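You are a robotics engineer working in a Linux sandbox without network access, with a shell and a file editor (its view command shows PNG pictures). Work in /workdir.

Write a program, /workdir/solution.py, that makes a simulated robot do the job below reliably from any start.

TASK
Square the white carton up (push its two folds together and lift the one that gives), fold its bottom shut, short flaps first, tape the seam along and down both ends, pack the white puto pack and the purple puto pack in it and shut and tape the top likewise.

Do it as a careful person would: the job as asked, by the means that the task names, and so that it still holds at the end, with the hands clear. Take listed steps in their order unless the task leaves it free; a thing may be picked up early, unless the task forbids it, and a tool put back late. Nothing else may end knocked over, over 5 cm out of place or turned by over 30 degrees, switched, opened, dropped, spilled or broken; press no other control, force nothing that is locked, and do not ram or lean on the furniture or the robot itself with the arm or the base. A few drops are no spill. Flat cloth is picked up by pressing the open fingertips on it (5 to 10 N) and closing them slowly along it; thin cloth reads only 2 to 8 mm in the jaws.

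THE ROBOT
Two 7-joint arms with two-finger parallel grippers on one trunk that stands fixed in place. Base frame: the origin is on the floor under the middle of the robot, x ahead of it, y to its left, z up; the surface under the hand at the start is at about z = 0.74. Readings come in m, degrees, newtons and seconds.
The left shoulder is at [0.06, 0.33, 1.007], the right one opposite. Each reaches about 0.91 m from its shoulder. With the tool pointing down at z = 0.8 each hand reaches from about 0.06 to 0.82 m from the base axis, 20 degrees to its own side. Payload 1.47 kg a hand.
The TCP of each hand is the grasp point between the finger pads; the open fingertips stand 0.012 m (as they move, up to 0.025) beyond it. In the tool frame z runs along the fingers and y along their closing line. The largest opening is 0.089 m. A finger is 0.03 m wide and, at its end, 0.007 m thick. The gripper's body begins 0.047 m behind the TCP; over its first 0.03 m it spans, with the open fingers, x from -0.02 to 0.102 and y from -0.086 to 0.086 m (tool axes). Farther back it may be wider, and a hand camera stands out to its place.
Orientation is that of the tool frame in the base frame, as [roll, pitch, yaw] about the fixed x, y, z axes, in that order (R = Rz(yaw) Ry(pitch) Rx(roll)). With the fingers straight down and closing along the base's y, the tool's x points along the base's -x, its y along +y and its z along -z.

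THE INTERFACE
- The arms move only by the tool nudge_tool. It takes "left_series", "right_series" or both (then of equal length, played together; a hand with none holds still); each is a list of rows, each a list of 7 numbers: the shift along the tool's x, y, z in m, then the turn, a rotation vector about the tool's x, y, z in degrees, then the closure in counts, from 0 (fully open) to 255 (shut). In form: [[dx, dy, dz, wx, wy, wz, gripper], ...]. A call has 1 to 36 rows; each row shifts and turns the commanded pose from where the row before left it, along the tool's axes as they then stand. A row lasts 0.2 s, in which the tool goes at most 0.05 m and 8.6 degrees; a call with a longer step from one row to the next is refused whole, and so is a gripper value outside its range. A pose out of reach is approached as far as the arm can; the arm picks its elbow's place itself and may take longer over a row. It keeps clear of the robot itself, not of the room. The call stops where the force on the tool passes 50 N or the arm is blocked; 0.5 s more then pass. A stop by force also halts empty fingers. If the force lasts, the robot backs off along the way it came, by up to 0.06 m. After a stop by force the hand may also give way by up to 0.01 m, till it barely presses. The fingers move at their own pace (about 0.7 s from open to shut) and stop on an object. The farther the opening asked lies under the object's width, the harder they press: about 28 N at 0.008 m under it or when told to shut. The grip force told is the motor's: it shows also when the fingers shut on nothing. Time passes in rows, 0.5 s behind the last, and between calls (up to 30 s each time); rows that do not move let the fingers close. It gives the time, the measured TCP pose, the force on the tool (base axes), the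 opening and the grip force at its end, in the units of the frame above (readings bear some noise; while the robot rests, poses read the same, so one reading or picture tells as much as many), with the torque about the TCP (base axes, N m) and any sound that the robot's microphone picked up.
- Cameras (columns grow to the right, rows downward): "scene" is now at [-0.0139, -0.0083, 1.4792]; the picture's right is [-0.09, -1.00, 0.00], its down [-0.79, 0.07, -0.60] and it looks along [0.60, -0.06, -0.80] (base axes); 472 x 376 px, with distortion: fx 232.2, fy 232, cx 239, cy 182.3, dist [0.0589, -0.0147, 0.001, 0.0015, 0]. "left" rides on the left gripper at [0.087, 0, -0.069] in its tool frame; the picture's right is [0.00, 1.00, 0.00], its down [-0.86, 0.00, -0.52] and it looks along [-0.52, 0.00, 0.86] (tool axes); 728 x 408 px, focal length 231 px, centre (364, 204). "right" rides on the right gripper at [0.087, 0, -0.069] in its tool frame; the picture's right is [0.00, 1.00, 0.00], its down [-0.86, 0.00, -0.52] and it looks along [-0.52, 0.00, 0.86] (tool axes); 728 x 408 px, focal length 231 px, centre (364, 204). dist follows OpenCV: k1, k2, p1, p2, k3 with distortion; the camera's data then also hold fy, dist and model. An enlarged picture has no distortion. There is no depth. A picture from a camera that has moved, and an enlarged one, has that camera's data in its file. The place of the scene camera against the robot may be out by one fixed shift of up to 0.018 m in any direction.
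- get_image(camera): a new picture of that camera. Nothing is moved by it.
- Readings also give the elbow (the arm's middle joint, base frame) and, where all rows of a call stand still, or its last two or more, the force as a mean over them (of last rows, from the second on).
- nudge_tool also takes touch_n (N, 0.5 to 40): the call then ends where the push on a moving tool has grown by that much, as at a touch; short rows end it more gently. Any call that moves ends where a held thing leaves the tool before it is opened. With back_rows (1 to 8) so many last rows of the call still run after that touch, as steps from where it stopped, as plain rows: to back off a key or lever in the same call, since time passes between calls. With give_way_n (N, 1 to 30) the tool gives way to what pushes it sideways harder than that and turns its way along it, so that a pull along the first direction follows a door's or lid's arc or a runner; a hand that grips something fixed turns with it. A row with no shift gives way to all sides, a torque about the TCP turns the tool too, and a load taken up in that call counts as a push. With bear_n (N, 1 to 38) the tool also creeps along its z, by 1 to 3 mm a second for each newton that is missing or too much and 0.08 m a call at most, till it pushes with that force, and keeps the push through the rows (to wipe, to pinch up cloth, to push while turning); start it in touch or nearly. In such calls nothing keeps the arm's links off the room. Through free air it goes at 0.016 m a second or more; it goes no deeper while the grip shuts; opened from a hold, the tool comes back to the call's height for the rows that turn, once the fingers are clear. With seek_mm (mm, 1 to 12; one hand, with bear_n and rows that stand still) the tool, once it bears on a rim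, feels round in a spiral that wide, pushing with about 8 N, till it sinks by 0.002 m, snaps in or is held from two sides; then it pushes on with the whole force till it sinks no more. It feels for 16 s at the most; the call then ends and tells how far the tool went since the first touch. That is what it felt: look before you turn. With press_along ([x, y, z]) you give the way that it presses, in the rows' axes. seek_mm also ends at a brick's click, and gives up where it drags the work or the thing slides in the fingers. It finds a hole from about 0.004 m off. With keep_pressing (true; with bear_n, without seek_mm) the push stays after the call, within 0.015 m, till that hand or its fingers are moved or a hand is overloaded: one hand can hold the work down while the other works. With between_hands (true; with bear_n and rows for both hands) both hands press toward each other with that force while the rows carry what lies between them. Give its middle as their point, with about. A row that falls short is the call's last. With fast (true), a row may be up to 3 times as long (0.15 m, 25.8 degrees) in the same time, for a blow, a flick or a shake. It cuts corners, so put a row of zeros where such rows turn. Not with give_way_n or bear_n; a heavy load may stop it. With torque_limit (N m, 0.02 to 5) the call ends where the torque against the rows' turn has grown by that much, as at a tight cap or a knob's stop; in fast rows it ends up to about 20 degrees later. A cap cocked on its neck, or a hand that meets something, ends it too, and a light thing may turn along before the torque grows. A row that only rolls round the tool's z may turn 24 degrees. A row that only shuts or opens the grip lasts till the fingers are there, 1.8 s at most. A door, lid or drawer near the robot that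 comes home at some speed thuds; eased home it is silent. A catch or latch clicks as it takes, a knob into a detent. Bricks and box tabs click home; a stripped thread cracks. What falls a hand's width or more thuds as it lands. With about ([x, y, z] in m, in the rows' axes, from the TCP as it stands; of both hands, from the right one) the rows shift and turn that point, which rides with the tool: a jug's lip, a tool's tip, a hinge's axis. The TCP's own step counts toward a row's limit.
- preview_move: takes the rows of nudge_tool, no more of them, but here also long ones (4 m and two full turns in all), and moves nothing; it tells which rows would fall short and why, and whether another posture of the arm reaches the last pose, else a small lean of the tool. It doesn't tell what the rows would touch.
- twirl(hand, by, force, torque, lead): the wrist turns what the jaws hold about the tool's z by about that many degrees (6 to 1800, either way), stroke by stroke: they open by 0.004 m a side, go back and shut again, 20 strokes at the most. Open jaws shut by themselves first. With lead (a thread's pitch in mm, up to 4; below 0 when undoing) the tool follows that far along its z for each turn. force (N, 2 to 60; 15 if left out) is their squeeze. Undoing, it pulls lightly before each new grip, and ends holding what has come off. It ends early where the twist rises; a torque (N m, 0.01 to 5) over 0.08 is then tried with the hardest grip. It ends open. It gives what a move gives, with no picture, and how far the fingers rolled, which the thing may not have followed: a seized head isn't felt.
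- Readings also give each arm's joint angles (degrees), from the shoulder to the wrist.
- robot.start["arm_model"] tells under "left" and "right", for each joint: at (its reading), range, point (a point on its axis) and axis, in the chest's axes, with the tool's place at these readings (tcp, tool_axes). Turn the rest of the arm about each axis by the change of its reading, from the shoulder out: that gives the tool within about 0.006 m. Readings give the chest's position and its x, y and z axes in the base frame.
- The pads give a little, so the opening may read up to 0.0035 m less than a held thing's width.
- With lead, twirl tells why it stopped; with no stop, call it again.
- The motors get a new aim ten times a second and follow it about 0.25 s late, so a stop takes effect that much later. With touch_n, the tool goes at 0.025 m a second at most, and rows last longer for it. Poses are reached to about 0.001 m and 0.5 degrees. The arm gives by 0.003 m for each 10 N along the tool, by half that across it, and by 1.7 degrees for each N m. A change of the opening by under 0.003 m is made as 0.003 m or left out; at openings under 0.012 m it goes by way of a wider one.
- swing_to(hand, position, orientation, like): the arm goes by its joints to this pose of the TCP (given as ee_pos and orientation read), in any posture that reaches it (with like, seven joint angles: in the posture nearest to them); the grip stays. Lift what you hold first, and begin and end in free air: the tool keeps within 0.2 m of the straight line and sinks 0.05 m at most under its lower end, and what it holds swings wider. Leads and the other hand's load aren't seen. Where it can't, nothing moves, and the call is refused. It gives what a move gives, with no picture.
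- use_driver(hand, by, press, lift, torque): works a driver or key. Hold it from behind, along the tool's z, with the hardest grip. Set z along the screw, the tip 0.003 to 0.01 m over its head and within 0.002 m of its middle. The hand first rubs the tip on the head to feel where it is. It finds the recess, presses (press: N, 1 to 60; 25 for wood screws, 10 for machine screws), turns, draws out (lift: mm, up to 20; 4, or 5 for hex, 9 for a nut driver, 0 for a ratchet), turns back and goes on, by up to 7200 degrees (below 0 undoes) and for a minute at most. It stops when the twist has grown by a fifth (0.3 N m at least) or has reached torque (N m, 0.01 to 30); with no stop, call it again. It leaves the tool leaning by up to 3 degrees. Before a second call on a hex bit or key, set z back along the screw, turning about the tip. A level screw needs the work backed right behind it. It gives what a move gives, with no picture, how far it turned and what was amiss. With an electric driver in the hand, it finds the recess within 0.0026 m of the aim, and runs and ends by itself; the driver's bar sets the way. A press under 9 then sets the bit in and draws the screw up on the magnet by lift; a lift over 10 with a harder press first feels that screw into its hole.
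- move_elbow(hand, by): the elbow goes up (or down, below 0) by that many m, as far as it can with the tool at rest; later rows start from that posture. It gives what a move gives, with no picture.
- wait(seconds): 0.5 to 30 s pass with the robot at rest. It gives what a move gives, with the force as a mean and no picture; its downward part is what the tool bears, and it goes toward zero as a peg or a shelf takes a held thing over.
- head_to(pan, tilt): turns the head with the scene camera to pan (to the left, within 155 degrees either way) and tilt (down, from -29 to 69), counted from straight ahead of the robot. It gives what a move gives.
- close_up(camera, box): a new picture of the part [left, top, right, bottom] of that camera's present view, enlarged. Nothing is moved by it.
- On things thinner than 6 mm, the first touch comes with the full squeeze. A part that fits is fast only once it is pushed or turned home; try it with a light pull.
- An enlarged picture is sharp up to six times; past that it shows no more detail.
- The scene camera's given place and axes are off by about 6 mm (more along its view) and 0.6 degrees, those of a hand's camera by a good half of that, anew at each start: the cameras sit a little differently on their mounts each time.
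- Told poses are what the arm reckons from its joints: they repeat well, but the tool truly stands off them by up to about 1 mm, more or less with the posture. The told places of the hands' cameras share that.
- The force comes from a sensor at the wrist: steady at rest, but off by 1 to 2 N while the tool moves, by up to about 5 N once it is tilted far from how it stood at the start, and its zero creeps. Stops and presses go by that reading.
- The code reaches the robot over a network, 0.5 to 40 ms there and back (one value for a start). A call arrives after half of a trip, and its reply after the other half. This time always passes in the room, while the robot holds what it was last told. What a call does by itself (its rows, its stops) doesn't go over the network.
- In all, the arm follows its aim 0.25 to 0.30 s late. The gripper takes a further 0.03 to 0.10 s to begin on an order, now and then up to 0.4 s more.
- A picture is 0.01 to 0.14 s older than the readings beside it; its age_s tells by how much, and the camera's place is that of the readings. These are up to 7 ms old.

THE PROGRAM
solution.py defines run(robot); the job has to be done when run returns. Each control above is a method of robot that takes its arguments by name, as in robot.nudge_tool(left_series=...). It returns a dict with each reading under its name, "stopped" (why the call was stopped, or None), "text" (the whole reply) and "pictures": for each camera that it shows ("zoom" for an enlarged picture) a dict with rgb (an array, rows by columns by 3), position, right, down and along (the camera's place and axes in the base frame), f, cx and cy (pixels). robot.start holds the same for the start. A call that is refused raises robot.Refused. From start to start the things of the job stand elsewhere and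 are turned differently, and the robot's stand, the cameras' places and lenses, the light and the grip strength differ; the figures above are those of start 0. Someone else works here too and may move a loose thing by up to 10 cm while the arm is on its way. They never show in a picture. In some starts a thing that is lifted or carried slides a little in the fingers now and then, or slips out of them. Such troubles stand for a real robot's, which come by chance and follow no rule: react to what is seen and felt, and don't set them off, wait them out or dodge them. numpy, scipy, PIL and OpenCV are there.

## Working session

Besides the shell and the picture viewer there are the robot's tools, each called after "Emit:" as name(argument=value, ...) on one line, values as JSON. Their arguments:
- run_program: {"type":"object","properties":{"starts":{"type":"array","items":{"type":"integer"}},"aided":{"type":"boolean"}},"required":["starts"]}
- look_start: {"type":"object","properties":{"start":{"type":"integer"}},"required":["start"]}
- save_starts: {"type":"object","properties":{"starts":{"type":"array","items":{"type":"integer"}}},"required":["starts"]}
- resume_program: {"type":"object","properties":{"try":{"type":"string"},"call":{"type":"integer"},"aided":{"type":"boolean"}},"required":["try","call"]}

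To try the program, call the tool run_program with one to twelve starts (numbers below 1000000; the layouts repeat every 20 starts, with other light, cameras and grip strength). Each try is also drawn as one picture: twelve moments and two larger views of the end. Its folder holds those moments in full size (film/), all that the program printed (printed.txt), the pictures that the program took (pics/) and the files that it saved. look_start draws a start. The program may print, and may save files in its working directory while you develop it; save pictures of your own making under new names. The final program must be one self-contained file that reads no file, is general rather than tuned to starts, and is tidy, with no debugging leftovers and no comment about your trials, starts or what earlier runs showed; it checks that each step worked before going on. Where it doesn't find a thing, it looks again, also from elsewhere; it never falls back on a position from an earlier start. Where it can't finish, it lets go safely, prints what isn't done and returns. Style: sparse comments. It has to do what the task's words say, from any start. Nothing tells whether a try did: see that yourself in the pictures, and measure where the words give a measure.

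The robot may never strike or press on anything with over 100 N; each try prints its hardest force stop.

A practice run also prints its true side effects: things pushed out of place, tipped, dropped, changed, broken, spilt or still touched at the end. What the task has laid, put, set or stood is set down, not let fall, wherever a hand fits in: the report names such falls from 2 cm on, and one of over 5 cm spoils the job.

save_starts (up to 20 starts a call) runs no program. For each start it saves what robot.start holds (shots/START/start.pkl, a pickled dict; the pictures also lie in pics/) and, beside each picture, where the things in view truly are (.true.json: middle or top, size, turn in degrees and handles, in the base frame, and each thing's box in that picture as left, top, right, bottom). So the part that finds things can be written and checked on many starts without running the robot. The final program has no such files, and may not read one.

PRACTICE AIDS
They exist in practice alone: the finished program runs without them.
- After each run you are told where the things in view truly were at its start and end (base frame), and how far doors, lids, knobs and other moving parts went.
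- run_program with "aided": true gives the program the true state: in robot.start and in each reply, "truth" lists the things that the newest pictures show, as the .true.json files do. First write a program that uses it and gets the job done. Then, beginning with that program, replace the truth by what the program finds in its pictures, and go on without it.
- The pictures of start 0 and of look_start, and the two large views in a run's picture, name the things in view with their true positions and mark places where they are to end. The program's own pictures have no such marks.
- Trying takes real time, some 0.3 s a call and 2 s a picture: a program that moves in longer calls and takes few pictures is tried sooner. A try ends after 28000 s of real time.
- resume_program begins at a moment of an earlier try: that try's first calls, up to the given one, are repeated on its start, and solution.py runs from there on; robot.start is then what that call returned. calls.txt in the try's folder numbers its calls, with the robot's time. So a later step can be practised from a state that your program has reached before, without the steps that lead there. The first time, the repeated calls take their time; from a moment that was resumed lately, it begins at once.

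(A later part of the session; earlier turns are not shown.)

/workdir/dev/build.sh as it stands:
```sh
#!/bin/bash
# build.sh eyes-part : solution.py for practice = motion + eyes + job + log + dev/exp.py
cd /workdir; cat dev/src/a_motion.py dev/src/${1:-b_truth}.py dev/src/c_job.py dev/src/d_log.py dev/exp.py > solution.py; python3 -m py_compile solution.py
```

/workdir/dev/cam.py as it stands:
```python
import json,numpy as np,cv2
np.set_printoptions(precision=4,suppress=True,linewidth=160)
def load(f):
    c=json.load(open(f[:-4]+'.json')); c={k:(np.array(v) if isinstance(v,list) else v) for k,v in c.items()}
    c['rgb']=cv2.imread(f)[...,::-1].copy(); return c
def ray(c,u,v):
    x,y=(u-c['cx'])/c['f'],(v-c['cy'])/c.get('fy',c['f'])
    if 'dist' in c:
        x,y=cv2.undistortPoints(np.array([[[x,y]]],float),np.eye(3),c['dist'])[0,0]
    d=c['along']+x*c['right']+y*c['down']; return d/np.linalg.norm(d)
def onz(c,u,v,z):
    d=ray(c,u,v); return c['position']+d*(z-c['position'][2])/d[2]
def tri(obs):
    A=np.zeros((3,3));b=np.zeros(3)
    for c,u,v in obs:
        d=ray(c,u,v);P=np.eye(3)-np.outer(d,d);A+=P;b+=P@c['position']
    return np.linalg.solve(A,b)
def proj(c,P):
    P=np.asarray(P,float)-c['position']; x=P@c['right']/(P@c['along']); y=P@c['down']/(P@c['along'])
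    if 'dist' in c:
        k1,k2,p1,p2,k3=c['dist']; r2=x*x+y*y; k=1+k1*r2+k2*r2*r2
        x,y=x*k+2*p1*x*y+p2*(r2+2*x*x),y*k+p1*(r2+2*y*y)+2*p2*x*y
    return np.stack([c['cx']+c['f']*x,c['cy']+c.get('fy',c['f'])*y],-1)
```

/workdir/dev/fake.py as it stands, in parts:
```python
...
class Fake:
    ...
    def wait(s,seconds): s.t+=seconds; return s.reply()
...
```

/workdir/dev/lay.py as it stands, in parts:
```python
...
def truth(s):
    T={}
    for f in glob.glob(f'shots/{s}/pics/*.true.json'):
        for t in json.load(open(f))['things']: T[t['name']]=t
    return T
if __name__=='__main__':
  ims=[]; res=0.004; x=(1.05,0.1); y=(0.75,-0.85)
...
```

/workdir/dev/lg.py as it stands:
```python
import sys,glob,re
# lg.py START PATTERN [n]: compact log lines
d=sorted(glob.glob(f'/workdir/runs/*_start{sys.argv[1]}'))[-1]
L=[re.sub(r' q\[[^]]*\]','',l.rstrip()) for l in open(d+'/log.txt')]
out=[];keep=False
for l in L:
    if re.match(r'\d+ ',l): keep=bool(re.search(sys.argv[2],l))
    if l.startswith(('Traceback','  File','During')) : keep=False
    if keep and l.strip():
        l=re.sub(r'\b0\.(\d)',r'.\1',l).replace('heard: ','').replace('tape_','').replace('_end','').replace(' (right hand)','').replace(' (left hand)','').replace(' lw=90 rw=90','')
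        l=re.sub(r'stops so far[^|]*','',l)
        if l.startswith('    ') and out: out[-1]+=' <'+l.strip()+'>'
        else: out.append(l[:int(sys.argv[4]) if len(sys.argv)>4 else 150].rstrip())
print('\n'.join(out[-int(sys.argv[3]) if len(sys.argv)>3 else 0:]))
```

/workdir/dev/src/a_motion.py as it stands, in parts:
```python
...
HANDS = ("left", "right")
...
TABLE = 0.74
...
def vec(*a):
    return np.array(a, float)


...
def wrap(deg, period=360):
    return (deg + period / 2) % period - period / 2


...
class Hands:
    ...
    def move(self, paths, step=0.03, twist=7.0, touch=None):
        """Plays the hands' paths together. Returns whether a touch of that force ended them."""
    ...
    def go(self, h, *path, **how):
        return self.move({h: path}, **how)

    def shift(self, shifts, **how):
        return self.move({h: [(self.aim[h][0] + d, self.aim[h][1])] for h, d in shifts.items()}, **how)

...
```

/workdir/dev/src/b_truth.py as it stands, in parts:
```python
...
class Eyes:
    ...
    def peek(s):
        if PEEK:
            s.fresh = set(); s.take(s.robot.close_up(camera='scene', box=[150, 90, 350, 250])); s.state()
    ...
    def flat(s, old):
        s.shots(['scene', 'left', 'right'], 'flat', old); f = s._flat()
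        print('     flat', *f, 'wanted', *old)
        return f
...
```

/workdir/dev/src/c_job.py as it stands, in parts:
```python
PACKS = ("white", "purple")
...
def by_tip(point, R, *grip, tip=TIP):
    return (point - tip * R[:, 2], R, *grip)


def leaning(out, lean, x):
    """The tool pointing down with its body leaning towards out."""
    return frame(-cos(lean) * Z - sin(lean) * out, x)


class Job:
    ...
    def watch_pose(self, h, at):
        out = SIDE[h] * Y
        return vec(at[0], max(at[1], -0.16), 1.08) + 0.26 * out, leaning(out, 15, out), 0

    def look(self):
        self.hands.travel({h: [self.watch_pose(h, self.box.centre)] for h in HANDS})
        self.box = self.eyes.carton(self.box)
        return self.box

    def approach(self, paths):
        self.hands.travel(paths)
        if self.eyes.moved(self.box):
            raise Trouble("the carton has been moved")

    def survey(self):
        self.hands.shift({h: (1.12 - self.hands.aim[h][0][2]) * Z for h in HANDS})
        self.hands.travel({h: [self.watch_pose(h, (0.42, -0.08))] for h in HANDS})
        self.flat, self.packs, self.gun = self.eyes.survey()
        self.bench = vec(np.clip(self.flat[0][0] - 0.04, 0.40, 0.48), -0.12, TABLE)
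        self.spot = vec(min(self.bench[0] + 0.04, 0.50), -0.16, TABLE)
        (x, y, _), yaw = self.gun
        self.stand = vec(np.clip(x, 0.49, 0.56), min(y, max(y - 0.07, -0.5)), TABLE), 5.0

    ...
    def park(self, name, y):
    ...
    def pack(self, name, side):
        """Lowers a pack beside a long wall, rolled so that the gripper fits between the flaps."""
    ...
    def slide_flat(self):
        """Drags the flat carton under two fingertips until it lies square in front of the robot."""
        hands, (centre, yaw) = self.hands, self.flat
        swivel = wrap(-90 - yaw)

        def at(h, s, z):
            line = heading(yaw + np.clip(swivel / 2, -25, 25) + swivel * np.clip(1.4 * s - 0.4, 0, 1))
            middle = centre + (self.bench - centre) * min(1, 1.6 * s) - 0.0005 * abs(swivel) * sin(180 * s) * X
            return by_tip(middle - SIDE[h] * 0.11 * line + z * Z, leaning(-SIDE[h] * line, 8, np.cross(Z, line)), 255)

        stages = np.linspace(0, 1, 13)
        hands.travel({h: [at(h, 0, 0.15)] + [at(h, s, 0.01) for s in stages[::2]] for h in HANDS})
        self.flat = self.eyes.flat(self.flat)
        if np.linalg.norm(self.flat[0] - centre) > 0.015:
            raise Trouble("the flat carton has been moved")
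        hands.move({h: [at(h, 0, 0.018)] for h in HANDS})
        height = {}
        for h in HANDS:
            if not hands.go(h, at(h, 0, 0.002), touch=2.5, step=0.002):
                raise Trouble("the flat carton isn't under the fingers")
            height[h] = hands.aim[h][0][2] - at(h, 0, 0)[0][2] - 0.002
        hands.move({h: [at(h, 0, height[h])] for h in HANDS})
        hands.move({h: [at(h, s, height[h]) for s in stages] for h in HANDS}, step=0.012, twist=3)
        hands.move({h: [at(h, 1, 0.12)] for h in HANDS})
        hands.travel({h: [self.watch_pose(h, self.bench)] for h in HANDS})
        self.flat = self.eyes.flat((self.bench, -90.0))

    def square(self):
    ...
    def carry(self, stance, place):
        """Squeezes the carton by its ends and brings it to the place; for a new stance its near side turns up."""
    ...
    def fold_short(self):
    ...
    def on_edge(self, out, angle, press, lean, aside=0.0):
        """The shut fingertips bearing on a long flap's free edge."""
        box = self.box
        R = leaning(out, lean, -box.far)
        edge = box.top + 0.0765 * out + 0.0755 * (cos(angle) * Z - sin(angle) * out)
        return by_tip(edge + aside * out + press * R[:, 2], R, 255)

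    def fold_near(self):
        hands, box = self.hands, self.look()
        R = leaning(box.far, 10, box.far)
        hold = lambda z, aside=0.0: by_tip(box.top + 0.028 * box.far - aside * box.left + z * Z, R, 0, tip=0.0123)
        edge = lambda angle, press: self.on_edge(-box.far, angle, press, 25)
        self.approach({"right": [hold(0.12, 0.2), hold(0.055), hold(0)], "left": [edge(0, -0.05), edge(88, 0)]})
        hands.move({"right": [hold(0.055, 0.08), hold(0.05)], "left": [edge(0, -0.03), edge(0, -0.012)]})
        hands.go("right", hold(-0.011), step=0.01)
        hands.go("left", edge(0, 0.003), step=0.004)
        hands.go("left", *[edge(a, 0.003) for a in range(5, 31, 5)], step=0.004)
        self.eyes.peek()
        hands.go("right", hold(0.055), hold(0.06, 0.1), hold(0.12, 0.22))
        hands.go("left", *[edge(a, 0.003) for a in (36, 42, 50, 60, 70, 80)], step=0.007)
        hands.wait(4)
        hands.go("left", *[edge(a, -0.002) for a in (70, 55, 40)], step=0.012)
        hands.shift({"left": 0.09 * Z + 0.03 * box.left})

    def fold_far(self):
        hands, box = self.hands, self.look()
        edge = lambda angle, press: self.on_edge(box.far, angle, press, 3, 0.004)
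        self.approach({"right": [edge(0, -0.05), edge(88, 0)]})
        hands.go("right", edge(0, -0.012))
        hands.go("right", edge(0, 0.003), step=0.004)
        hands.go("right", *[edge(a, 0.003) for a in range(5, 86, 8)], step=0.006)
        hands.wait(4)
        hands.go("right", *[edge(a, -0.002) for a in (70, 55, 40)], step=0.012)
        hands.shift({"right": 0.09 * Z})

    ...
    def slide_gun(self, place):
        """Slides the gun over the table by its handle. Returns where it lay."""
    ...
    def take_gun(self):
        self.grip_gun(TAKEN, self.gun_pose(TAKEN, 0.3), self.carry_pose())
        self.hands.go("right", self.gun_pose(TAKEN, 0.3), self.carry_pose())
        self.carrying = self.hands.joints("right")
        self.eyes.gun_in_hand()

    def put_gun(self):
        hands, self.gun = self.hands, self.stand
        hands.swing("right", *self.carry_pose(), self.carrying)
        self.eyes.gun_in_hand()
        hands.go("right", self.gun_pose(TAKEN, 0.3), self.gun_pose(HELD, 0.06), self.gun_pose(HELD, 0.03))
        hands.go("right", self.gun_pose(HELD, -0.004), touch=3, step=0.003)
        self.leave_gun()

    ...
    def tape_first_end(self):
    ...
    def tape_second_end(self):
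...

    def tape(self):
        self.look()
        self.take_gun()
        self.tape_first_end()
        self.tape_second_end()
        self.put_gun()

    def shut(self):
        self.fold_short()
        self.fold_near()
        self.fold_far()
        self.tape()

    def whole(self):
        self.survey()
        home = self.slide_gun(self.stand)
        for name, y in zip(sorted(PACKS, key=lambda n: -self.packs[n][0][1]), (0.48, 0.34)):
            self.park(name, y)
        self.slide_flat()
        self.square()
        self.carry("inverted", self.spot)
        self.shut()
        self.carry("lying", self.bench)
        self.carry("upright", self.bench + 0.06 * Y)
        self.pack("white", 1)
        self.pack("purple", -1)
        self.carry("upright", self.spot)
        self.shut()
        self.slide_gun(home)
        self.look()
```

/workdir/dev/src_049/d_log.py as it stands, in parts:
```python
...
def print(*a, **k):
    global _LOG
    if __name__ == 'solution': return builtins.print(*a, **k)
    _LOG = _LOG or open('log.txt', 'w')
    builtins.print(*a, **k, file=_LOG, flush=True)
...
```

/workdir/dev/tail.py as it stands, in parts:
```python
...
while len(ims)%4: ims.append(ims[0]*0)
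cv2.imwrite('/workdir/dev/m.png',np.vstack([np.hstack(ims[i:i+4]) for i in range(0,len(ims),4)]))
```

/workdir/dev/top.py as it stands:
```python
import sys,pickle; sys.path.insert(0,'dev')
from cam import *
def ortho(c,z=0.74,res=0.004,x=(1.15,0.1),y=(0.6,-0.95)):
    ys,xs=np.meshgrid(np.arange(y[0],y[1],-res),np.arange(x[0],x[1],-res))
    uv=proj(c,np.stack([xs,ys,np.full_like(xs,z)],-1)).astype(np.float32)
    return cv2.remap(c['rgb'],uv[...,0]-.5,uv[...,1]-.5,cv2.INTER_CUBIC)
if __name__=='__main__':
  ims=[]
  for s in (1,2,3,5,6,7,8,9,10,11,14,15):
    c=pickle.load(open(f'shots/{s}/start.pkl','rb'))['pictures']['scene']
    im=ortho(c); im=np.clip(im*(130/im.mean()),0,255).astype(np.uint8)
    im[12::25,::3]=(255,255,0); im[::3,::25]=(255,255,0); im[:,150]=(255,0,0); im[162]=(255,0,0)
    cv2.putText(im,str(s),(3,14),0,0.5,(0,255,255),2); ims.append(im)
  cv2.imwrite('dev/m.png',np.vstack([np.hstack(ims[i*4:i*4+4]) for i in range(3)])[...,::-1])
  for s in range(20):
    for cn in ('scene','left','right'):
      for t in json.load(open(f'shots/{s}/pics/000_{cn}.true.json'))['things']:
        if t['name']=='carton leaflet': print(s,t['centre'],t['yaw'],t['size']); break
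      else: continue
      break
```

```bash
cd /workdir && python3 - <<'E'
s=open('dev/src/c_job.py').read()
a=s.index("    def fold_near(self):"); b=s.index("    def fold_far(self):")
s=s[:a]+'''    def fold_near(self):
        hands, box = self.hands, self.look()
        R = leaning(box.far, 10, box.far)
        hold = lambda z, aside=0.0: by_tip(box.top + 0.028 * box.far + aside * box.left + z * Z, R, 0, tip=0.0123)
        edge = lambda angle, press: self.on_edge(-box.far, angle, press, 25)
        self.approach({"left": [hold(0.12, 0.2), hold(0.055), hold(0)], "right": [edge(0, -0.05), edge(88, 0)]})
        hands.move({"left": [hold(0.055, 0.08), hold(0.05)], "right": [edge(0, -0.03), edge(0, -0.012)]})
        hands.go("left", hold(-0.011), step=0.01)
        hands.go("right", edge(0, 0.003), step=0.004)
        hands.go("right", *[edge(a, 0.003) for a in range(5, 31, 5)], step=0.004)
        self.eyes.peek()
        hands.go("left", hold(0.055), hold(0.06, 0.1), hold(0.12, 0.24))
        hands.go("right", *[edge(a, 0.003) for a in (36, 42, 50, 60, 70, 80)], step=0.007)
        hands.wait(4)
        hands.go("right", *[edge(a, -0.002) for a in (70, 55, 40)], step=0.012)
        hands.shift({"right": 0.09 * Z})

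'''+s[b:]
a=s.index("    def tape(self):")
s=s[:a]+'''    def tape(self):
        self.look()
        self.take_gun()
        self.tape_first_end()
        self.tape_second_end()
        self.put_gun()

    def shut(self):
        self.fold_short()
        self.fold_near()
        self.fold_far()
        self.carry(self.box.stance, self.spot)
        self.tape()

    def whole(self):
        self.survey()
        home = self.slide_gun(self.stand)
        for name, y in zip(sorted(PACKS, key=lambda n: -self.packs[n][0][1]), (0.48, 0.34)):
            self.park(name, y)
        self.slide_flat()
        self.square()
        self.carry("inverted", self.bench)
        self.shut()
        self.carry("lying", self.bench)
        self.carry("upright", self.bench)
        self.pack("white", 1)
        self.pack("purple", -1)
        self.shut()
        self.slide_gun(home)
        self.look()
'''
s=s.replace("self.bench = vec(np.clip(self.flat[0][0] - 0.04, 0.40, 0.48), -0.12, TABLE)","self.bench = vec(np.clip(self.flat[0][0] - 0.04, 0.40, 0.48), -0.09, TABLE)")
s=s.replace("""        swivel = wrap(-90 - yaw)
""","""        place, swivel = self.bench - 0.03 * Y, wrap(-90 - yaw)
""").replace("middle = centre + (self.bench - centre)","middle = centre + (place - centre)").replace("""self.watch_pose(h, self.bench)] for h in HANDS})
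        self.flat = self.eyes.flat((self.bench, -90.0))""","""self.watch_pose(h, place)] for h in HANDS})
        self.flat = self.eyes.flat((place, -90.0))""")
open('dev/src/c_job.py','w').write(s)
E
dev/build.sh; time (python3 dev/fake.py 0 6 3 1 4 5 7 8 10 11 & python3 dev/fake.py 2 14 9 12 13 15 16 17 18 19; wait)
```

```text
0 627s 23 swings  []
2 604s 22 swings  []
6 615s 22 swings  []
14 631s 22 swings  []
3 626s 26 swings  []
9 618s 20 swings  []
1 597s 23 swings  []
4 618s 22 swings  []
12 630s 24 swings  []
13 619s 22 swings  []
5 636s 26 swings  []
15 590s 21 swings  []
7 614s 21 swings  []
8 620s 23 swings  []
16 612s 21 swings  []
17 620s 21 swings  []
10 613s 21 swings  []
18 598s 23 swings  []
11 628s 24 swings  []
19 616s 22 swings  []
real	2m17.854s
user	4m23.989s
sys	0m1.382s
```

Emit:
run_program(starts=[20,26,34,23], aided=true)

```text
start 20: the program ran to its end; ended at 730 s after 442 calls; force stops 0; side effects: none; picture: runs/057_start20/film.png
truly, at the start (base frame, m): white carton middle [0.485, -0.153, 0.741], turned -102.0 degrees; white puto pack middle [0.525, 0.056, 0.762], turned -4.0 degrees; white carton inside top [0.442, -0.143, 0.818], turned -102.0 degrees; purple puto pack middle [0.614, 0.177, 0.762], turned -11.0 degrees; white carton back top flap middle [0.539, -0.318, 0.75], turned to 0.0 degrees (shut 90.0, open 0.0); white carton front top flap middle [0.571, -0.171, 0.741], turned to 0.0 degrees (shut 90.0, open 0.0); white carton left top flap middle [0.575, -0.136, 0.748], turned to 0.0 degrees (shut 90.0, open 0.0); white carton back wall middle [0.453, -0.299, 0.75], turned to 178.0 degrees (shut 90.0, open 0.0); red tape gun middle [0.6, -0.454, 0.769], turned 28.0 degrees; white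 carton left wall middle [0.493, -0.118, 0.748], turned to 2.0 degrees (shut 90.0, open 0.0); white carton back bottom flap middle [0.368, -0.281, 0.75], turned to 0.0 degrees (shut 90.0, open 0.0); white carton front bottom flap middle [0.399, -0.134, 0.741], turned to 0.0 degrees (shut 90.0, open 0.0); white carton left bottom flap middle [0.41, -0.1, 0.748], turned to 0.0 degrees (shut 90.0, open 0.0); carton leaflet middle [0.916, -0.057, 0.873], turned -100.0 degrees; steamer cloth middle [0.872, 0.315, 0.767], its own corners [[0.794, 0.368, 0.743], [0.761, 0.264, 0.742], [0.906, 0.244, 0.74], [0.9, 0.453, 0.787]], 25% lying open
truly, at the end (base frame, m): white carton middle [0.547, -0.161, 0.791], turned -90.0 degrees; white carton right top flap middle [0.47, -0.235, 0.838], turned to 89.9 degrees (shut 90.0, open 0.0); white carton left top flap middle [0.47, -0.087, 0.838], turned to 89.9 degrees (shut 90.0, open 0.0); white carton right wall middle [0.47, -0.273, 0.791], turned to 89.9 degrees (shut 90.0, open 0.0); white carton left wall middle [0.47, -0.049, 0.791], turned to 89.9 degrees (shut 90.0, open 0.0); red tape gun middle [0.601, -0.452, 0.769], turned 28.0 degrees; white carton back top flap middle [0.432, -0.161, 0.841], turned to 90.1 degrees (shut 90.0, open 0.0); white carton front top flap middle [0.509, -0.161, 0.841], turned to 90.2 degrees (shut 90.0, open 0.0); white carton back wall middle [0.394, -0.161, 0.791], turned to 90.1 degrees (shut 90.0, open 0.0)
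truly, parts that move: white carton back top flap turns from 90 (shut) to 0 (open) degrees: 0 at the start, -3.1 to 90.3 on the way, 90.1 at the end; white carton front top flap turns from 90 (shut) to 0 (open) degrees: 0 at the start, -1.7 to 90.3 on the way, 90.2 at the end; white carton left top flap turns from 90 (shut) to 0 (open) degrees: 0 at the start, 0 to 114.6 on the way, 89.9 at the end; white carton back wall turns from 90 (shut) to 0 (open) degrees: 178 at the start, 45.3 to 178 on the way, 90.1 at the end; white carton left wall turns from 90 (shut) to 0 (open) degrees: 2 at the start, 2 to 134.7 on the way, 89.9 at the end; white carton back bottom flap turns from 90 (shut) to 0 (open) degrees: 0 at the start, 0 to 90.3 on the way, 90 at the end; white carton front bottom flap turns from 90 (shut) to 0 (open) degrees: 0 at the start, 0 to 90.3 on the way, 90 at the end; white carton left bottom flap turns from 90 (shut) to 0 (open) degrees: 0 at the start, 0 to 115.3 on the way, 89.7 at the end

start 26: the program ran to its end; ended at 275 s after 157 calls; force stops 0; side effects: none; picture: runs/057_start26/film.png
truly, at the start (base frame, m): white carton middle [0.516, -0.015, 0.741], turned -90.0 degrees; white puto pack middle [0.546, 0.17, 0.762], turned -2.0 degrees; white carton inside top [0.471, -0.015, 0.818], turned -90.0 degrees; purple puto pack middle [0.616, 0.321, 0.762], turned -161.0 degrees; white carton back bottom flap middle [0.428, -0.165, 0.75], turned to 0.0 degrees (shut 90.0, open 0.0); white carton back wall middle [0.516, -0.165, 0.75], turned to 178.0 degrees (shut 90.0, open 0.0); white carton front bottom flap middle [0.428, -0.015, 0.741], turned to 0.0 degrees (shut 90.0, open 0.0); white carton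 left bottom flap middle [0.431, 0.02, 0.748], turned to 0.0 degrees (shut 90.0, open 0.0); white carton left wall middle [0.516, 0.02, 0.748], turned to 2.0 degrees (shut 90.0, open 0.0); white carton back top flap middle [0.604, -0.165, 0.75], turned to 0.0 degrees (shut 90.0, open 0.0); white carton front top flap middle [0.604, -0.015, 0.741], turned to 0.0 degrees (shut 90.0, open 0.0); white carton left top flap middle [0.601, 0.02, 0.748], turned to 0.0 degrees (shut 90.0, open 0.0); red tape gun middle [0.54, -0.416, 0.769], turned 10.0 degrees
truly, at the end (base frame, m): white carton middle [0.423, -0.16, 0.865], turned -90.0 degrees; white puto pack middle [0.446, 0.341, 0.762], turned 0.0 degrees; white carton inside top [0.499, -0.159, 0.91], turned -90.0 degrees; purple puto pack middle [0.446, 0.481, 0.762], turned -180.0 degrees; red tape gun middle [0.557, -0.534, 0.769], turned 16.0 degrees; white carton left bottom flap middle [0.499, -0.086, 0.914], turned to 86.8 degrees (shut 90.0, open 0.0); white carton right wall middle [0.5, -0.271, 0.865], turned to 89.9 degrees (shut 90.0, open 0.0); white carton left wall middle [0.499, -0.048, 0.865], turned to 89.9 degrees (shut 90.0, open 0.0); white carton right bottom flap middle [0.5, -0.233, 0.914], turned to 86.9 degrees (shut 90.0, open 0.0); white carton right top flap middle [0.5, -0.271, 0.781], turned to -0.0 degrees (shut 90.0, open 0.0); white carton back bottom flap middle [0.548, -0.159, 0.941], turned to 47.7 degrees (shut 90.0, open 0.0); white carton front bottom flap middle [0.45, -0.16, 0.942], turned to 46.4 degrees (shut 90.0, open 0.0); white carton left top flap middle [0.499, -0.048, 0.781], turned to -0.0 degrees (shut 90.0, open 0.0); white carton back wall middle [0.576, -0.159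, 0.865], turned to 90.1 degrees (shut 90.0, open 0.0); white carton front top flap middle [0.423, -0.16, 0.778], turned to 0.4 degrees (shut 90.0, open 0.0); white carton back top flap middle [0.575, -0.159, 0.778], turned to 1.4 degrees (shut 90.0, open 0.0)
truly, parts that move: white carton back bottom flap turns from 90 (shut) to 0 (open) degrees: 0 at the start, 0 to 86.8 on the way, 47.7 at the end; white carton back wall turns from 90 (shut) to 0 (open) degrees: 178 at the start, 45.1 to 178 on the way, 90.1 at the end; white carton front bottom flap turns from 90 (shut) to 0 (open) degrees: 0 at the start, 0 to 85.2 on the way, 46.4 at the end; white carton left bottom flap turns from 90 (shut) to 0 (open) degrees: 0 at the start, 0 to 114.3 on the way, 86.8 at the end; white carton left wall turns from 90 (shut) to 0 (open) degrees: 2 at the start, 2 to 134.9 on the way, 89.9 at the end; white carton back top flap turns from 90 (shut) to 0 (open) degrees: 0 at the start, -0.2 to 4.2 on the way, 1.4 at the end; white carton front top flap turns from 90 (shut) to 0 (open) degrees: 0 at the start, -1.4 to 1.2 on the way, 0.4 at the end; white carton left top flap turns from 90 (shut) to 0 (open) degrees: 0 at the start, 0 to 0 on the way, -0 at the end
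FAILED Trouble('stopped in row 7 (right hand): the held thing left the tool; the commanded pose is now the measured one') ['tape:753', 'take_gun:653', 'go:206', 'w:806', 'move:193']

start 34: the program ran to its end; ended at 331 s after 195 calls; force stops 0; side effects: cake carton back bottom is still touched; tape gun is still touched; picture: runs/057_start34/film.png
truly, at the start (base frame, m): white puto pack middle [0.502, -0.014, 0.762], turned -31.0 degrees; white carton inside top [0.319, -0.3, 0.818], turned -16.0 degrees; purple puto pack middle [0.39, 0.118, 0.762], turned -1.0 degrees; white carton back bottom flap middle [0.451, -0.383, 0.75], turned to 0.0 degrees (shut 90.0, open 0.0); white carton back wall middle [0.476, -0.299, 0.75], turned to 178.0 degrees (shut 90.0, open 0.0); white carton front bottom flap middle [0.307, -0.342, 0.741], turned to 0.0 degrees (shut 90.0, open 0.0); red tape gun middle [0.383, -0.612, 0.769], turned 16.0 degrees; white carton back top flap middle [0.5, -0.215, 0.75], turned to 0.0 degrees (shut 90.0, open 0.0); white carton left bottom flap middle [0.274, -0.329, 0.748], turned to 0.0 degrees (shut 90.0, open 0.0); white carton left wall middle [0.298, -0.247, 0.748], turned to 2.0 degrees (shut 90.0, open 0.0); white carton front top flap middle [0.356, -0.173, 0.741], turned to 0.0 degrees (shut 90.0, open 0.0); white carton left top flap middle [0.322, -0.166, 0.748], turned to 0.0 degrees (shut 90.0, open 0.0); carton leaflet middle [0.761, -0.111, 0.873], turned -102.0 degrees
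truly, at the end (base frame, m): white carton middle [0.365, -0.16, 0.865], turned -90.0 degrees; white puto pack middle [0.371, 0.341, 0.762], turned 0.0 degrees; white carton inside top [0.441, -0.161, 0.91], turned -90.0 degrees; purple puto pack middle [0.37, 0.479, 0.762], turned 0.0 degrees; white carton back bottom flap middle [0.48, -0.161, 0.915], turned to 90.2 degrees (shut 90.0, open 0.0); white carton left bottom flap middle [0.442, -0.087, 0.912], turned to 89.9 degrees (shut 90.0, open 0.0); red tape gun middle [0.44, 0.039, 1.055], turned -90.0 degrees; white carton back wall middle [0.518, -0.161, 0.865], turned to 90.1 degrees (shut 90.0, open 0.0); white carton left wall middle [0.442, -0.049, 0.865], turned to 89.9 degrees (shut 90.0, open 0.0); white carton front bottom flap middle [0.403, -0.161, 0.915], turned to 90.2 degrees (shut 90.0, open 0.0); white carton right bottom flap middle [0.441, -0.234, 0.912], turned to 89.9 degrees (shut 90.0, open 0.0); white carton left top flap middle [0.442, -0.049, 0.781], turned to 0.3 degrees (shut 90.0, open 0.0); white carton right wall middle [0.441, -0.272, 0.865], turned to 89.9 degrees (shut 90.0, open 0.0); white carton front top flap middle [0.365, -0.16, 0.778], turned to 0.1 degrees (shut 90.0, open 0.0); white carton right top flap middle [0.441, -0.272, 0.781], turned to -0.0 degrees (shut 90.0, open 0.0); carton leaflet middle [0.761, -0.111, 0.873], turned -102.0 degrees
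truly, parts that move: white carton back bottom flap turns from 90 (shut) to 0 (open) degrees: 0 at the start, 0 to 90.3 on the way, 90.2 at the end; white carton back wall turns from 90 (shut) to 0 (open) degrees: 178 at the start, 45.1 to 178 on the way, 90.1 at the end; white carton front bottom flap turns from 90 (shut) to 0 (open) degrees: 0 at the start, 0 to 90.3 on the way, 90.2 at the end; white carton back top flap turns from 90 (shut) to 0 (open) degrees: 0 at the start, -0.2 to 3.8 on the way, 1.2 at the end; white carton left bottom flap turns from 90 (shut) to 0 (open) degrees: 0 at the start, 0 to 115.6 on the way, 89.9 at the end; white carton left wall turns from 90 (shut) to 0 (open) degrees: 2 at the start, 2 to 134.9 on the way, 89.9 at the end; white carton front top flap turns from 90 (shut) to 0 (open) degrees: 0 at the start, -1.1 to 1.3 on the way, 0.1 at the end; white carton left top flap turns from 90 (shut) to 0 (open) degrees: 0 at the start, 0 to 0.4 on the way, 0.3 at the end
FAILED Trouble('an arm fell short of its aim') ['tape:755', 'tape_second_end:733', 'go:206', 'w:806', 'move:193']

start 23: the program ran to its end; ended at 333 s after 198 calls; force stops 0; side effects: cake carton back bottom is still touched; tape gun is still touched; picture: runs/057_start23/film.png
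truly, at the start (base frame, m): white carton middle [0.366, -0.015, 0.741], turned -90.0 degrees; white puto pack middle [0.424, 0.156, 0.762], turned 0.0 degrees; white carton inside top [0.321, -0.015, 0.818], turned -90.0 degrees; purple puto pack middle [0.381, 0.318, 0.762], turned 57.0 degrees; white carton left wall middle [0.366, 0.02, 0.748], turned to 2.0 degrees (shut 90.0, open 0.0); white carton left top flap middle [0.451, 0.02, 0.748], turned to 0.0 degrees (shut 90.0, open 0.0); white carton front top flap middle [0.454, -0.015, 0.741], turned to 0.0 degrees (shut 90.0, open 0.0); white carton left bottom flap middle [0.281, 0.02, 0.748], turned to 0.0 degrees (shut 90.0, open 0.0); white carton back wall middle [0.366, -0.165, 0.75], turned to 178.0 degrees (shut 90.0, open 0.0); white carton front bottom flap middle [0.278, -0.015, 0.741], turned to 0.0 degrees (shut 90.0, open 0.0); white carton back top flap middle [0.454, -0.165, 0.75], turned to 0.0 degrees (shut 90.0, open 0.0); white carton back bottom flap middle [0.278, -0.165, 0.75], turned to 0.0 degrees (shut 90.0, open 0.0); steamer cloth middle [0.722, 0.415, 0.767], its own corners [[0.645, 0.468, 0.743], [0.611, 0.363, 0.742], [0.756, 0.343, 0.74], [0.75, 0.553, 0.787]], 25% lying open; carton leaflet middle [0.735, -0.09, 0.873], turned -90.0 degrees
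truly, at the end (base frame, m): white carton middle [0.365, -0.161, 0.865], turned -90.0 degrees; white puto pack middle [0.372, 0.34, 0.762], turned 0.0 degrees; white carton inside top [0.442, -0.161, 0.91], turned -90.0 degrees; purple puto pack middle [0.37, 0.48, 0.762], turned 0.0 degrees; white carton back bottom flap middle [0.481, -0.161, 0.915], turned to 90.2 degrees (shut 90.0, open 0.0); white carton left bottom flap middle [0.442, -0.087, 0.912], turned to 89.9 degrees (shut 90.0, open 0.0); red tape gun middle [0.44, 0.037, 1.053], turned -90.0 degrees; white carton back wall middle [0.519, -0.161, 0.865], turned to 90.1 degrees (shut 90.0, open 0.0); white carton left wall middle [0.442, -0.049, 0.865], turned to 89.9 degrees (shut 90.0, open 0.0); white carton front bottom flap middle [0.403, -0.161, 0.915], turned to 90.2 degrees (shut 90.0, open 0.0); white carton right bottom flap middle [0.442, -0.234, 0.912], turned to 89.9 degrees (shut 90.0, open 0.0); white carton left top flap middle [0.442, -0.049, 0.781], turned to -0.0 degrees (shut 90.0, open 0.0); white carton right wall middle [0.442, -0.272, 0.865], turned to 89.9 degrees (shut 90.0, open 0.0); white carton front top flap middle [0.365, -0.161, 0.778], turned to 0.0 degrees (shut 90.0, open 0.0); white carton right top flap middle [0.442, -0.272, 0.781], turned to 0.0 degrees (shut 90.0, open 0.0); carton leaflet middle [0.735, -0.09, 0.873], turned -90.0 degrees
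truly, parts that move: white carton left wall turns from 90 (shut) to 0 (open) degrees: 2 at the start, 2 to 134.6 on the way, 89.9 at the end; white carton left top flap turns from 90 (shut) to 0 (open) degrees: 0 at the start, 0 to 0 on the way, -0 at the end; white carton front top flap turns from 90 (shut) to 0 (open) degrees: 0 at the start, -0.7 to 1 on the way, 0 at the end; white carton left bottom flap turns from 90 (shut) to 0 (open) degrees: 0 at the start, 0 to 114.3 on the way, 89.9 at the end; white carton back wall turns from 90 (shut) to 0 (open) degrees: 178 at the start, 45.4 to 178 on the way, 90.1 at the end; white carton front bottom flap turns from 90 (shut) to 0 (open) degrees: 0 at the start, 0 to 90.3 on the way, 90.2 at the end; white carton back top flap turns from 90 (shut) to 0 (open) degrees: 0 at the start, -0.2 to 2.8 on the way, 1.4 at the end; white carton back bottom flap turns from 90 (shut) to 0 (open) degrees: 0 at the start, 0 to 90.3 on the way, 90.2 at the end
FAILED Trouble('an arm fell short of its aim') ['tape:755', 'tape_second_end:733', 'go:206', 'w:806', 'move:193']
```

View /workdir/runs/057_start20/film.png

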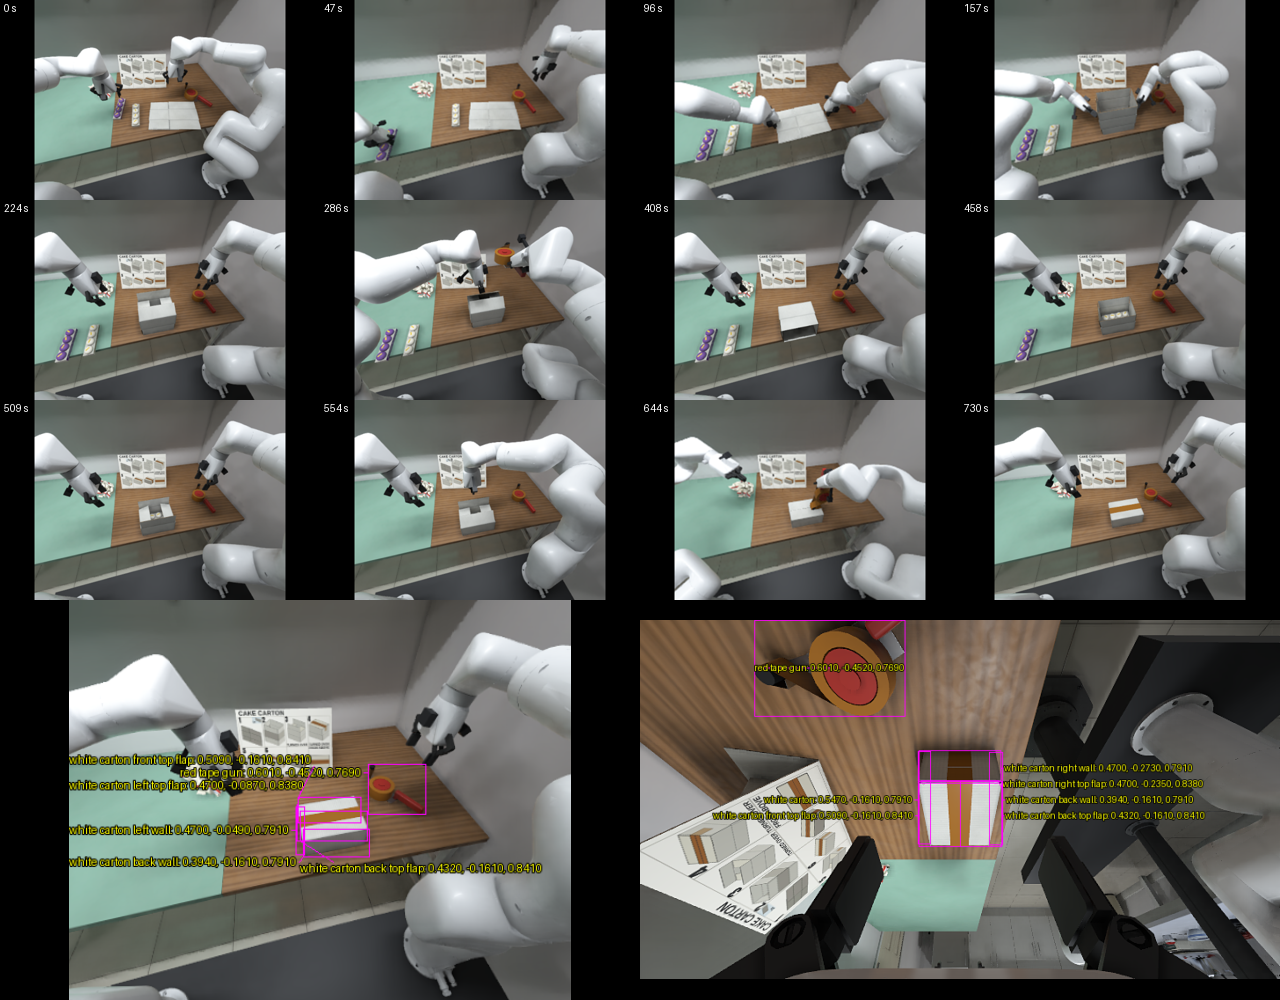

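```bash
cd /workdir && python3 dev/lg.py 20 'roll|tape_' 60 170; echo; python3 dev/lg.py 26 'gun' 12 250; echo;  python3 dev/lg.py 23 'tape_sec' 4 700; tail -12 runs/057_start23/log.txt | head -3
```

```text
350 second:739 r[.469 .102 1.057] F[.3 .5 .3]
351 second:736 r[.469 .102 1.048] F[.2 .5 .1]
352 roll:685 r[.469 .092 1.052] F[.6 4.6 .9] e[-2 2 2] !! rip
353 roll:685 r[.468 .093 1.032] F[.2 4.1 .5] e[-2 2 2] !! rip
354 roll:685 r[.469 .093 1.015] F[0 4.3 1.4] e[-2 2 3]
356 second:743 r[.468 .069 1.03 ] F[.5 4.9 .5] e[-2 2 1] !! snap
357 second:746 r[.469 .077 1.037] F[.1 .5 .3]
360 second:748 l[.557 .18 1.1 ] F[.4 .1 -.3]
365 second:749 r[.471 -.349 1.171] F[.3 .7 .5]
612 first:697 l[.469 -.125 .924] F[0 -.1 .1]
614 first:698 l[.471 -.126 .869] F[.5 -.6 7.4] e[1 -0 5]
615 first:699 l[.47 -.126 .867] F[.5 -.5 8.1] e[1 -0 7]
616 first:699 l[.471 -.126 .864] F[0 0 8.4] e[1 -0 7]
616 first:699 l[.471 -.127 .863] F[-.6 .7 11.1] e[2 -1 9]
618 first:699 l[.471 -.127 .863] F[-1 1.4 12.2] e[2 -1 10]
621 first:702 SW r[.47 -.349 1.101] F[-.9 -.6 -4.6] <held [ .001 -.001  .031] 74.0 91>
623 first:704 r[.47 -.344 .983] F[-.2 0 -4 ]
625 roll:685 r[.47 -.32 .984] F[-.1 -3.3 .2] !! rip
626 roll:685 r[.47 -.32 1.012] F[-.2 -3 -.3]
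627 roll:685 r[.47 -.317 1.013] F[-.1 -4.7 .3] !! snap, rip
628 roll:685 r[.469 -.317 1.034] F[0 -4.5 -.5] !! rip
631 roll:685 r[.47 -.305 1.054] F[.1 -3.2 6.3] e[0 -2 5] !! rip
633 roll:685 r[.47 -.279 1.054] F[0 -1 7.1] e[0 0 4] !! rip
634 roll:685 r[.471 -.254 1.054] F[.1 -.8 7.3] e[1 0 4] !! rip
636 first:714 l[.469 -.096 .923] F[0 .1 .2]
636 first:714 l[.469 -.096 .923] F[0 .1 .2]
639 second:725 l[.507 .181 1.099] F[.2 -.1 -.1]
644 second:726 SW l[.557 .18 1.1 ] F[-.1 -.1 -.3]
646 roll:685 r[.471 -.184 1.058] F[-.1 -.6 3.2] e[1 0 4] !! rip
647 roll:685 r[.471 -.184 1.058] F[-.3 -.5 5.5] e[1 0 5]
649 roll:685 r[.471 -.114 1.054] F[.2 -.7 6.1] e[1 0 5] !! rip
650 roll:685 r[.471 -.049 1.044] F[0 -.7 5.6] e[1 0 5] !! rip
652 roll:685 r[.471 .013 1.028] F[.7 -.3 5 ] e[1 -0 5] !! rip
654 roll:685 r[.471 .072 1.007] F[-.1 -.2 4.3] e[1 0 6] !! rip
655 roll:685 r[.471 .073 1.006] F[0 .5 6.7] e[1 0 7]
658 second:729 l[.527 -.108 .877] F[0 .2 0 ]
660 second:731 l[.527 -.108 .874] F[0 -.4 -.1]
660 second:731 l[.527 -.108 .869] F[-.2 -.3 -.1]
662 second:731 l[.527 -.108 .868] F[-.6 .5 3.3] e[0 -0 2]
662 second:731 l[.527 -.108 .867] F[-1.6 1.6 8.4] e[0 -0 6]
663 second:731 l[.527 -.108 .867] F[-2.4 2.8 12.6] e[1 -0 9]
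665 roll:685 r[.47 .088 1.005] F[.3 1.4 2.5] e[0 1 5]
665 roll:685 r[.47 .09 1.004] F[.2 2.9 6.1] e[0 2 7]
667 second:733 r[.471 .105 1.006] F[0 -.3 -.2] e[1 0 5]
668 second:736 r[.471 .105 .992] F[.1 -.3 -.2] e[1 1 5]
669 roll:685 r[.471 .094 .995] F[.1 1 -.1] e[1 1 5]
670 roll:685 r[.471 .091 .996] F[.1 3.5 .3] e[1 2 6] !! rip
671 second:739 r[.471 .101 .992] F[.1 -.1 -.1] e[1 1 5]
672 second:736 r[.471 .1 .984] F[-.1 -.2 0 ] e[1 -0 5]
673 roll:685 r[.47 .092 .988] F[.1 3.8 .7] e[0 3 6]
675 second:739 r[.472 .1 .984] F[-.2 -.2 -.1] e[2 -0 4]
676 second:736 r[.471 .101 .975] F[-.2 -.1 .1] e[1 0 5]
677 roll:685 r[.47 .092 .979] F[.1 3.4 .4] e[0 3 6] !! rip
678 roll:685 r[.471 .092 .959] F[-.3 3.1 0 ] e[1 3 6] !! rip
679 roll:685 r[.47 .091 .959] F[-.2 4.7 1.3] e[-0 3 6]
680 roll:685 r[.47 .091 .942] F[-.3 4.6 1.1] e[0 3 7] !! snap, rip
681 second:743 r[.47 .067 .957] F[.6 3.7 -.1] e[-0 3 5] !! snap
683 second:746 r[.471 .075 .964] F[0 -.1 .1] e[1 0 5]
686 second:748 l[.557 .18 1.1 ] F[-.1 .2 0 ]
691 second:749 r[.47 -.352 1.097] F[-.1 -.1 -.1]

20 grip_gun:627 r[.486 -.443 .769] F[-.2 -.1 0 ]
22 grip_gun:629 r[.486 -.443 .769] F[-1.5 .4 3.7]
24 slide_gun:646 r[.483 -.508 .77 ] F[-.4 0 -2.4]
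26 leave_gun:637 r[.483 -.508 .771] F[-.1 -.2 -.2]
27 leave_gun:638 r[.483 -.508 .831] F[-.1 -.2 -.5]
29 leave_gun:639 r[.483 -.507 1.03 ] F[-.1 -.3 -.7]
267 grip_gun:622 SW r[.484 -.508 .94 ] F[-.1 .1 .5]
268 grip_gun:622 r[.484 -.508 .94 ] F[0 -.1 .4] <red tape gun [.54, -.485, .769] 5.0 0>
269 grip_gun:626 r[.484 -.508 .824] F[-.1 .3 -.4]
272 grip_gun:627 r[.483 -.507 .77 ] F[-.2 .3 .1]
273 grip_gun:629 r[.483 -.507 .77 ] F[-.2 .1 .1]
275 take_gun:653 r[.483 -.507 .958] F[.2 .1 -.4] !! thud row 7: the held thing left the tool

328 second:731 l[.499 -.109 .942] F[-.7 1.2 3.3]
329 second:731 l[.499 -.109 .942] F[-1.3 2.7 8.1] e[1 1 5]
330 second:731 l[.5 -.109 .941] F[-1.6 4.8 14.8] e[1 1 8]
333 second:733 r[.442 .093 1.079] F[-1 .8 1.5] !! right hand out of reach, approached as far as the arm can: row 3 (row 3: the arm would meet the other arm; short by .005 m and .0 degrees)
  File "solution.py", line 733, in tape_second_end
    hands.go("right", self.roller_at(END + 0.018, 0.011, 50), step=0.005)
    ~~~~~~~~^^^^^^^^^^^^^^^^^^^^^^^^^^^^^^^^^^^^^^^^^^^^^^^^^^^^^^^^^^^^^
```

```bash
cd /workdir && cat > dev/looks.py <<'E'
import sys,pickle,glob,cv2,numpy as np
def load(f):
    d=pickle.load(open(f,'rb'))
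    for p in d['pics'].values(): p['rgb']=cv2.imdecode(p['rgb'],1)
    return d
def sheet(ims,cols,w,out='/workdir/dev/m.png'):
    ims=[(cv2.resize(i,(w,int(i.shape[0]*w/i.shape[1])),interpolation=cv2.INTER_AREA if w<i.shape[1] else cv2.INTER_CUBIC),t) for i,t in ims]
    H=max(i.shape[0] for i,_ in ims); M=np.zeros(((len(ims)+cols-1)//cols*H,cols*w,3),np.uint8)
    for k,(i,t) in enumerate(ims):
        i=np.ascontiguousarray(i[...,::-1]); cv2.putText(i,t,(3,14),0,0.5,(0,255,255),1); M[k//cols*H:k//cols*H+i.shape[0],k%cols*w:k%cols*w+w]=i
    cv2.imwrite(out,M)
if __name__=='__main__':
    d=sorted(glob.glob(f'/workdir/runs/*{sys.argv[1]}'))[-1]
    if len(sys.argv)==2:
        for f in sorted(glob.glob(d+'/look*.pkl')):
            L=pickle.load(open(f,'rb')); print(f[-7:-4],L['label'],round(L['now']['time']),end='; ')
    else:
        ims=[]
        for a in sys.argv[4:]:
            n,c=a.rstrip('lrs'),a.lstrip('0123456789') or 'lrs'; L=load(f'{d}/look{int(n):03d}.pkl')
            ims+=[(p['rgb'],f"{n} {L['label']} {k}") for k,p in L['pics'].items() if k[0] in c]
        sheet(ims,int(sys.argv[2]),int(sys.argv[3]))
E
python3 dev/looks.py 057_start20; echo; python3 - <<'E'
import sys; sys.path.insert(0,'dev')
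from lay import *
for s in range(20):
    T=truth(s); L=T.get('carton leaflet'); lw=T.get('white carton left wall'); bw=T.get('white carton back wall')
    c=np.array(lw['centre'])+(np.array(bw['centre'])-lw['centre'])*.6 if lw and bw else None
    print(s,None if c is None else c[:2].round(2),L and (L['centre'],L['yaw']))
E
grep -h "grip_force" runs/057_start26/calls.txt | tail -2 | cut -c1-300; tail -3 runs/057_start26/calls.txt | cut -c1-400
```

```text
001 survey 13; 002 gun 17; 003 pack purple 34; 004 pack white 52; 005 flat 71; 006 flat 86; 007 flat 90; 008 carton 144; 009 moved 147; 010 carton 164; 011 moved 166; 012 carton 185; 013 moved 193; 014 carton 224; 015 moved 230; 016 carton 252; 017 moved 254; 018 carton 269; 019 gun 274; 020 held 284; 021 moved 286; 022 held 296; 023 held 368; 024 carton 388; 025 moved 390; 026 carton 408; 027 moved 412; 028 carton 430; 029 pack white 433; 030 moved 442; 031 carton 458; 032 pack purple 461; 033 moved 471; 034 carton 488; 035 moved 489; 036 carton 509; 037 moved 517; 038 carton 547; 039 moved 554; 040 carton 576; 041 moved 578; 042 carton 593; 043 gun 598; 044 held 608; 045 moved 611; 046 held 621; 047 held 694; 048 gun 710; 049 carton 730; 
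0 [ 0.47 -0.23] None
1 [ 0.48 -0.17] None
2 [ 0.38 -0.31] ([0.715, -0.232, 0.873], -88.0)
3 [ 0.37 -0.09] ([0.735, -0.09, 0.873], -90.0)
4 [ 0.47 -0.13] None
5 [ 0.35 -0.25] ([0.747, -0.157, 0.873], -89.0)
6 [ 0.52 -0.09] None
7 [ 0.52 -0.12] ([0.835, 0.035, 0.873], -92.0)
8 [ 0.5 -0.2] None
9 [ 0.59 -0.24] None
10 [ 0.54 -0.11] None
11 [ 0.37 -0.2 ] ([0.712, -0.129, 0.873], -74.0)
12 [ 0.39 -0.21] ([0.71, -0.187, 0.873], -92.0)
13 [ 0.4  -0.14] ([0.823, -0.116, 0.873], -105.0)
14 [ 0.4  -0.28] ([0.761, -0.111, 0.873], -102.0)
15 [ 0.58 -0.15] None
16 [ 0.52 -0.14] None
17 [ 0.52 -0.25] ([0.823, -0.268, 0.873], -106.0)
18 [ 0.46 -0.15] ([0.749, -0.047, 0.873], -99.0)
19 [ 0.49 -0.17] None
155 272.1 s nudge_tool
156 273.3 s nudge_tool
157 275.1 s nudge_tool
```

```bash
cd /workdir && python3 dev/looks.py 057_start20 2 728 24lr 49lr 20r 23r 44r 47r
```

```text
(no output)
```

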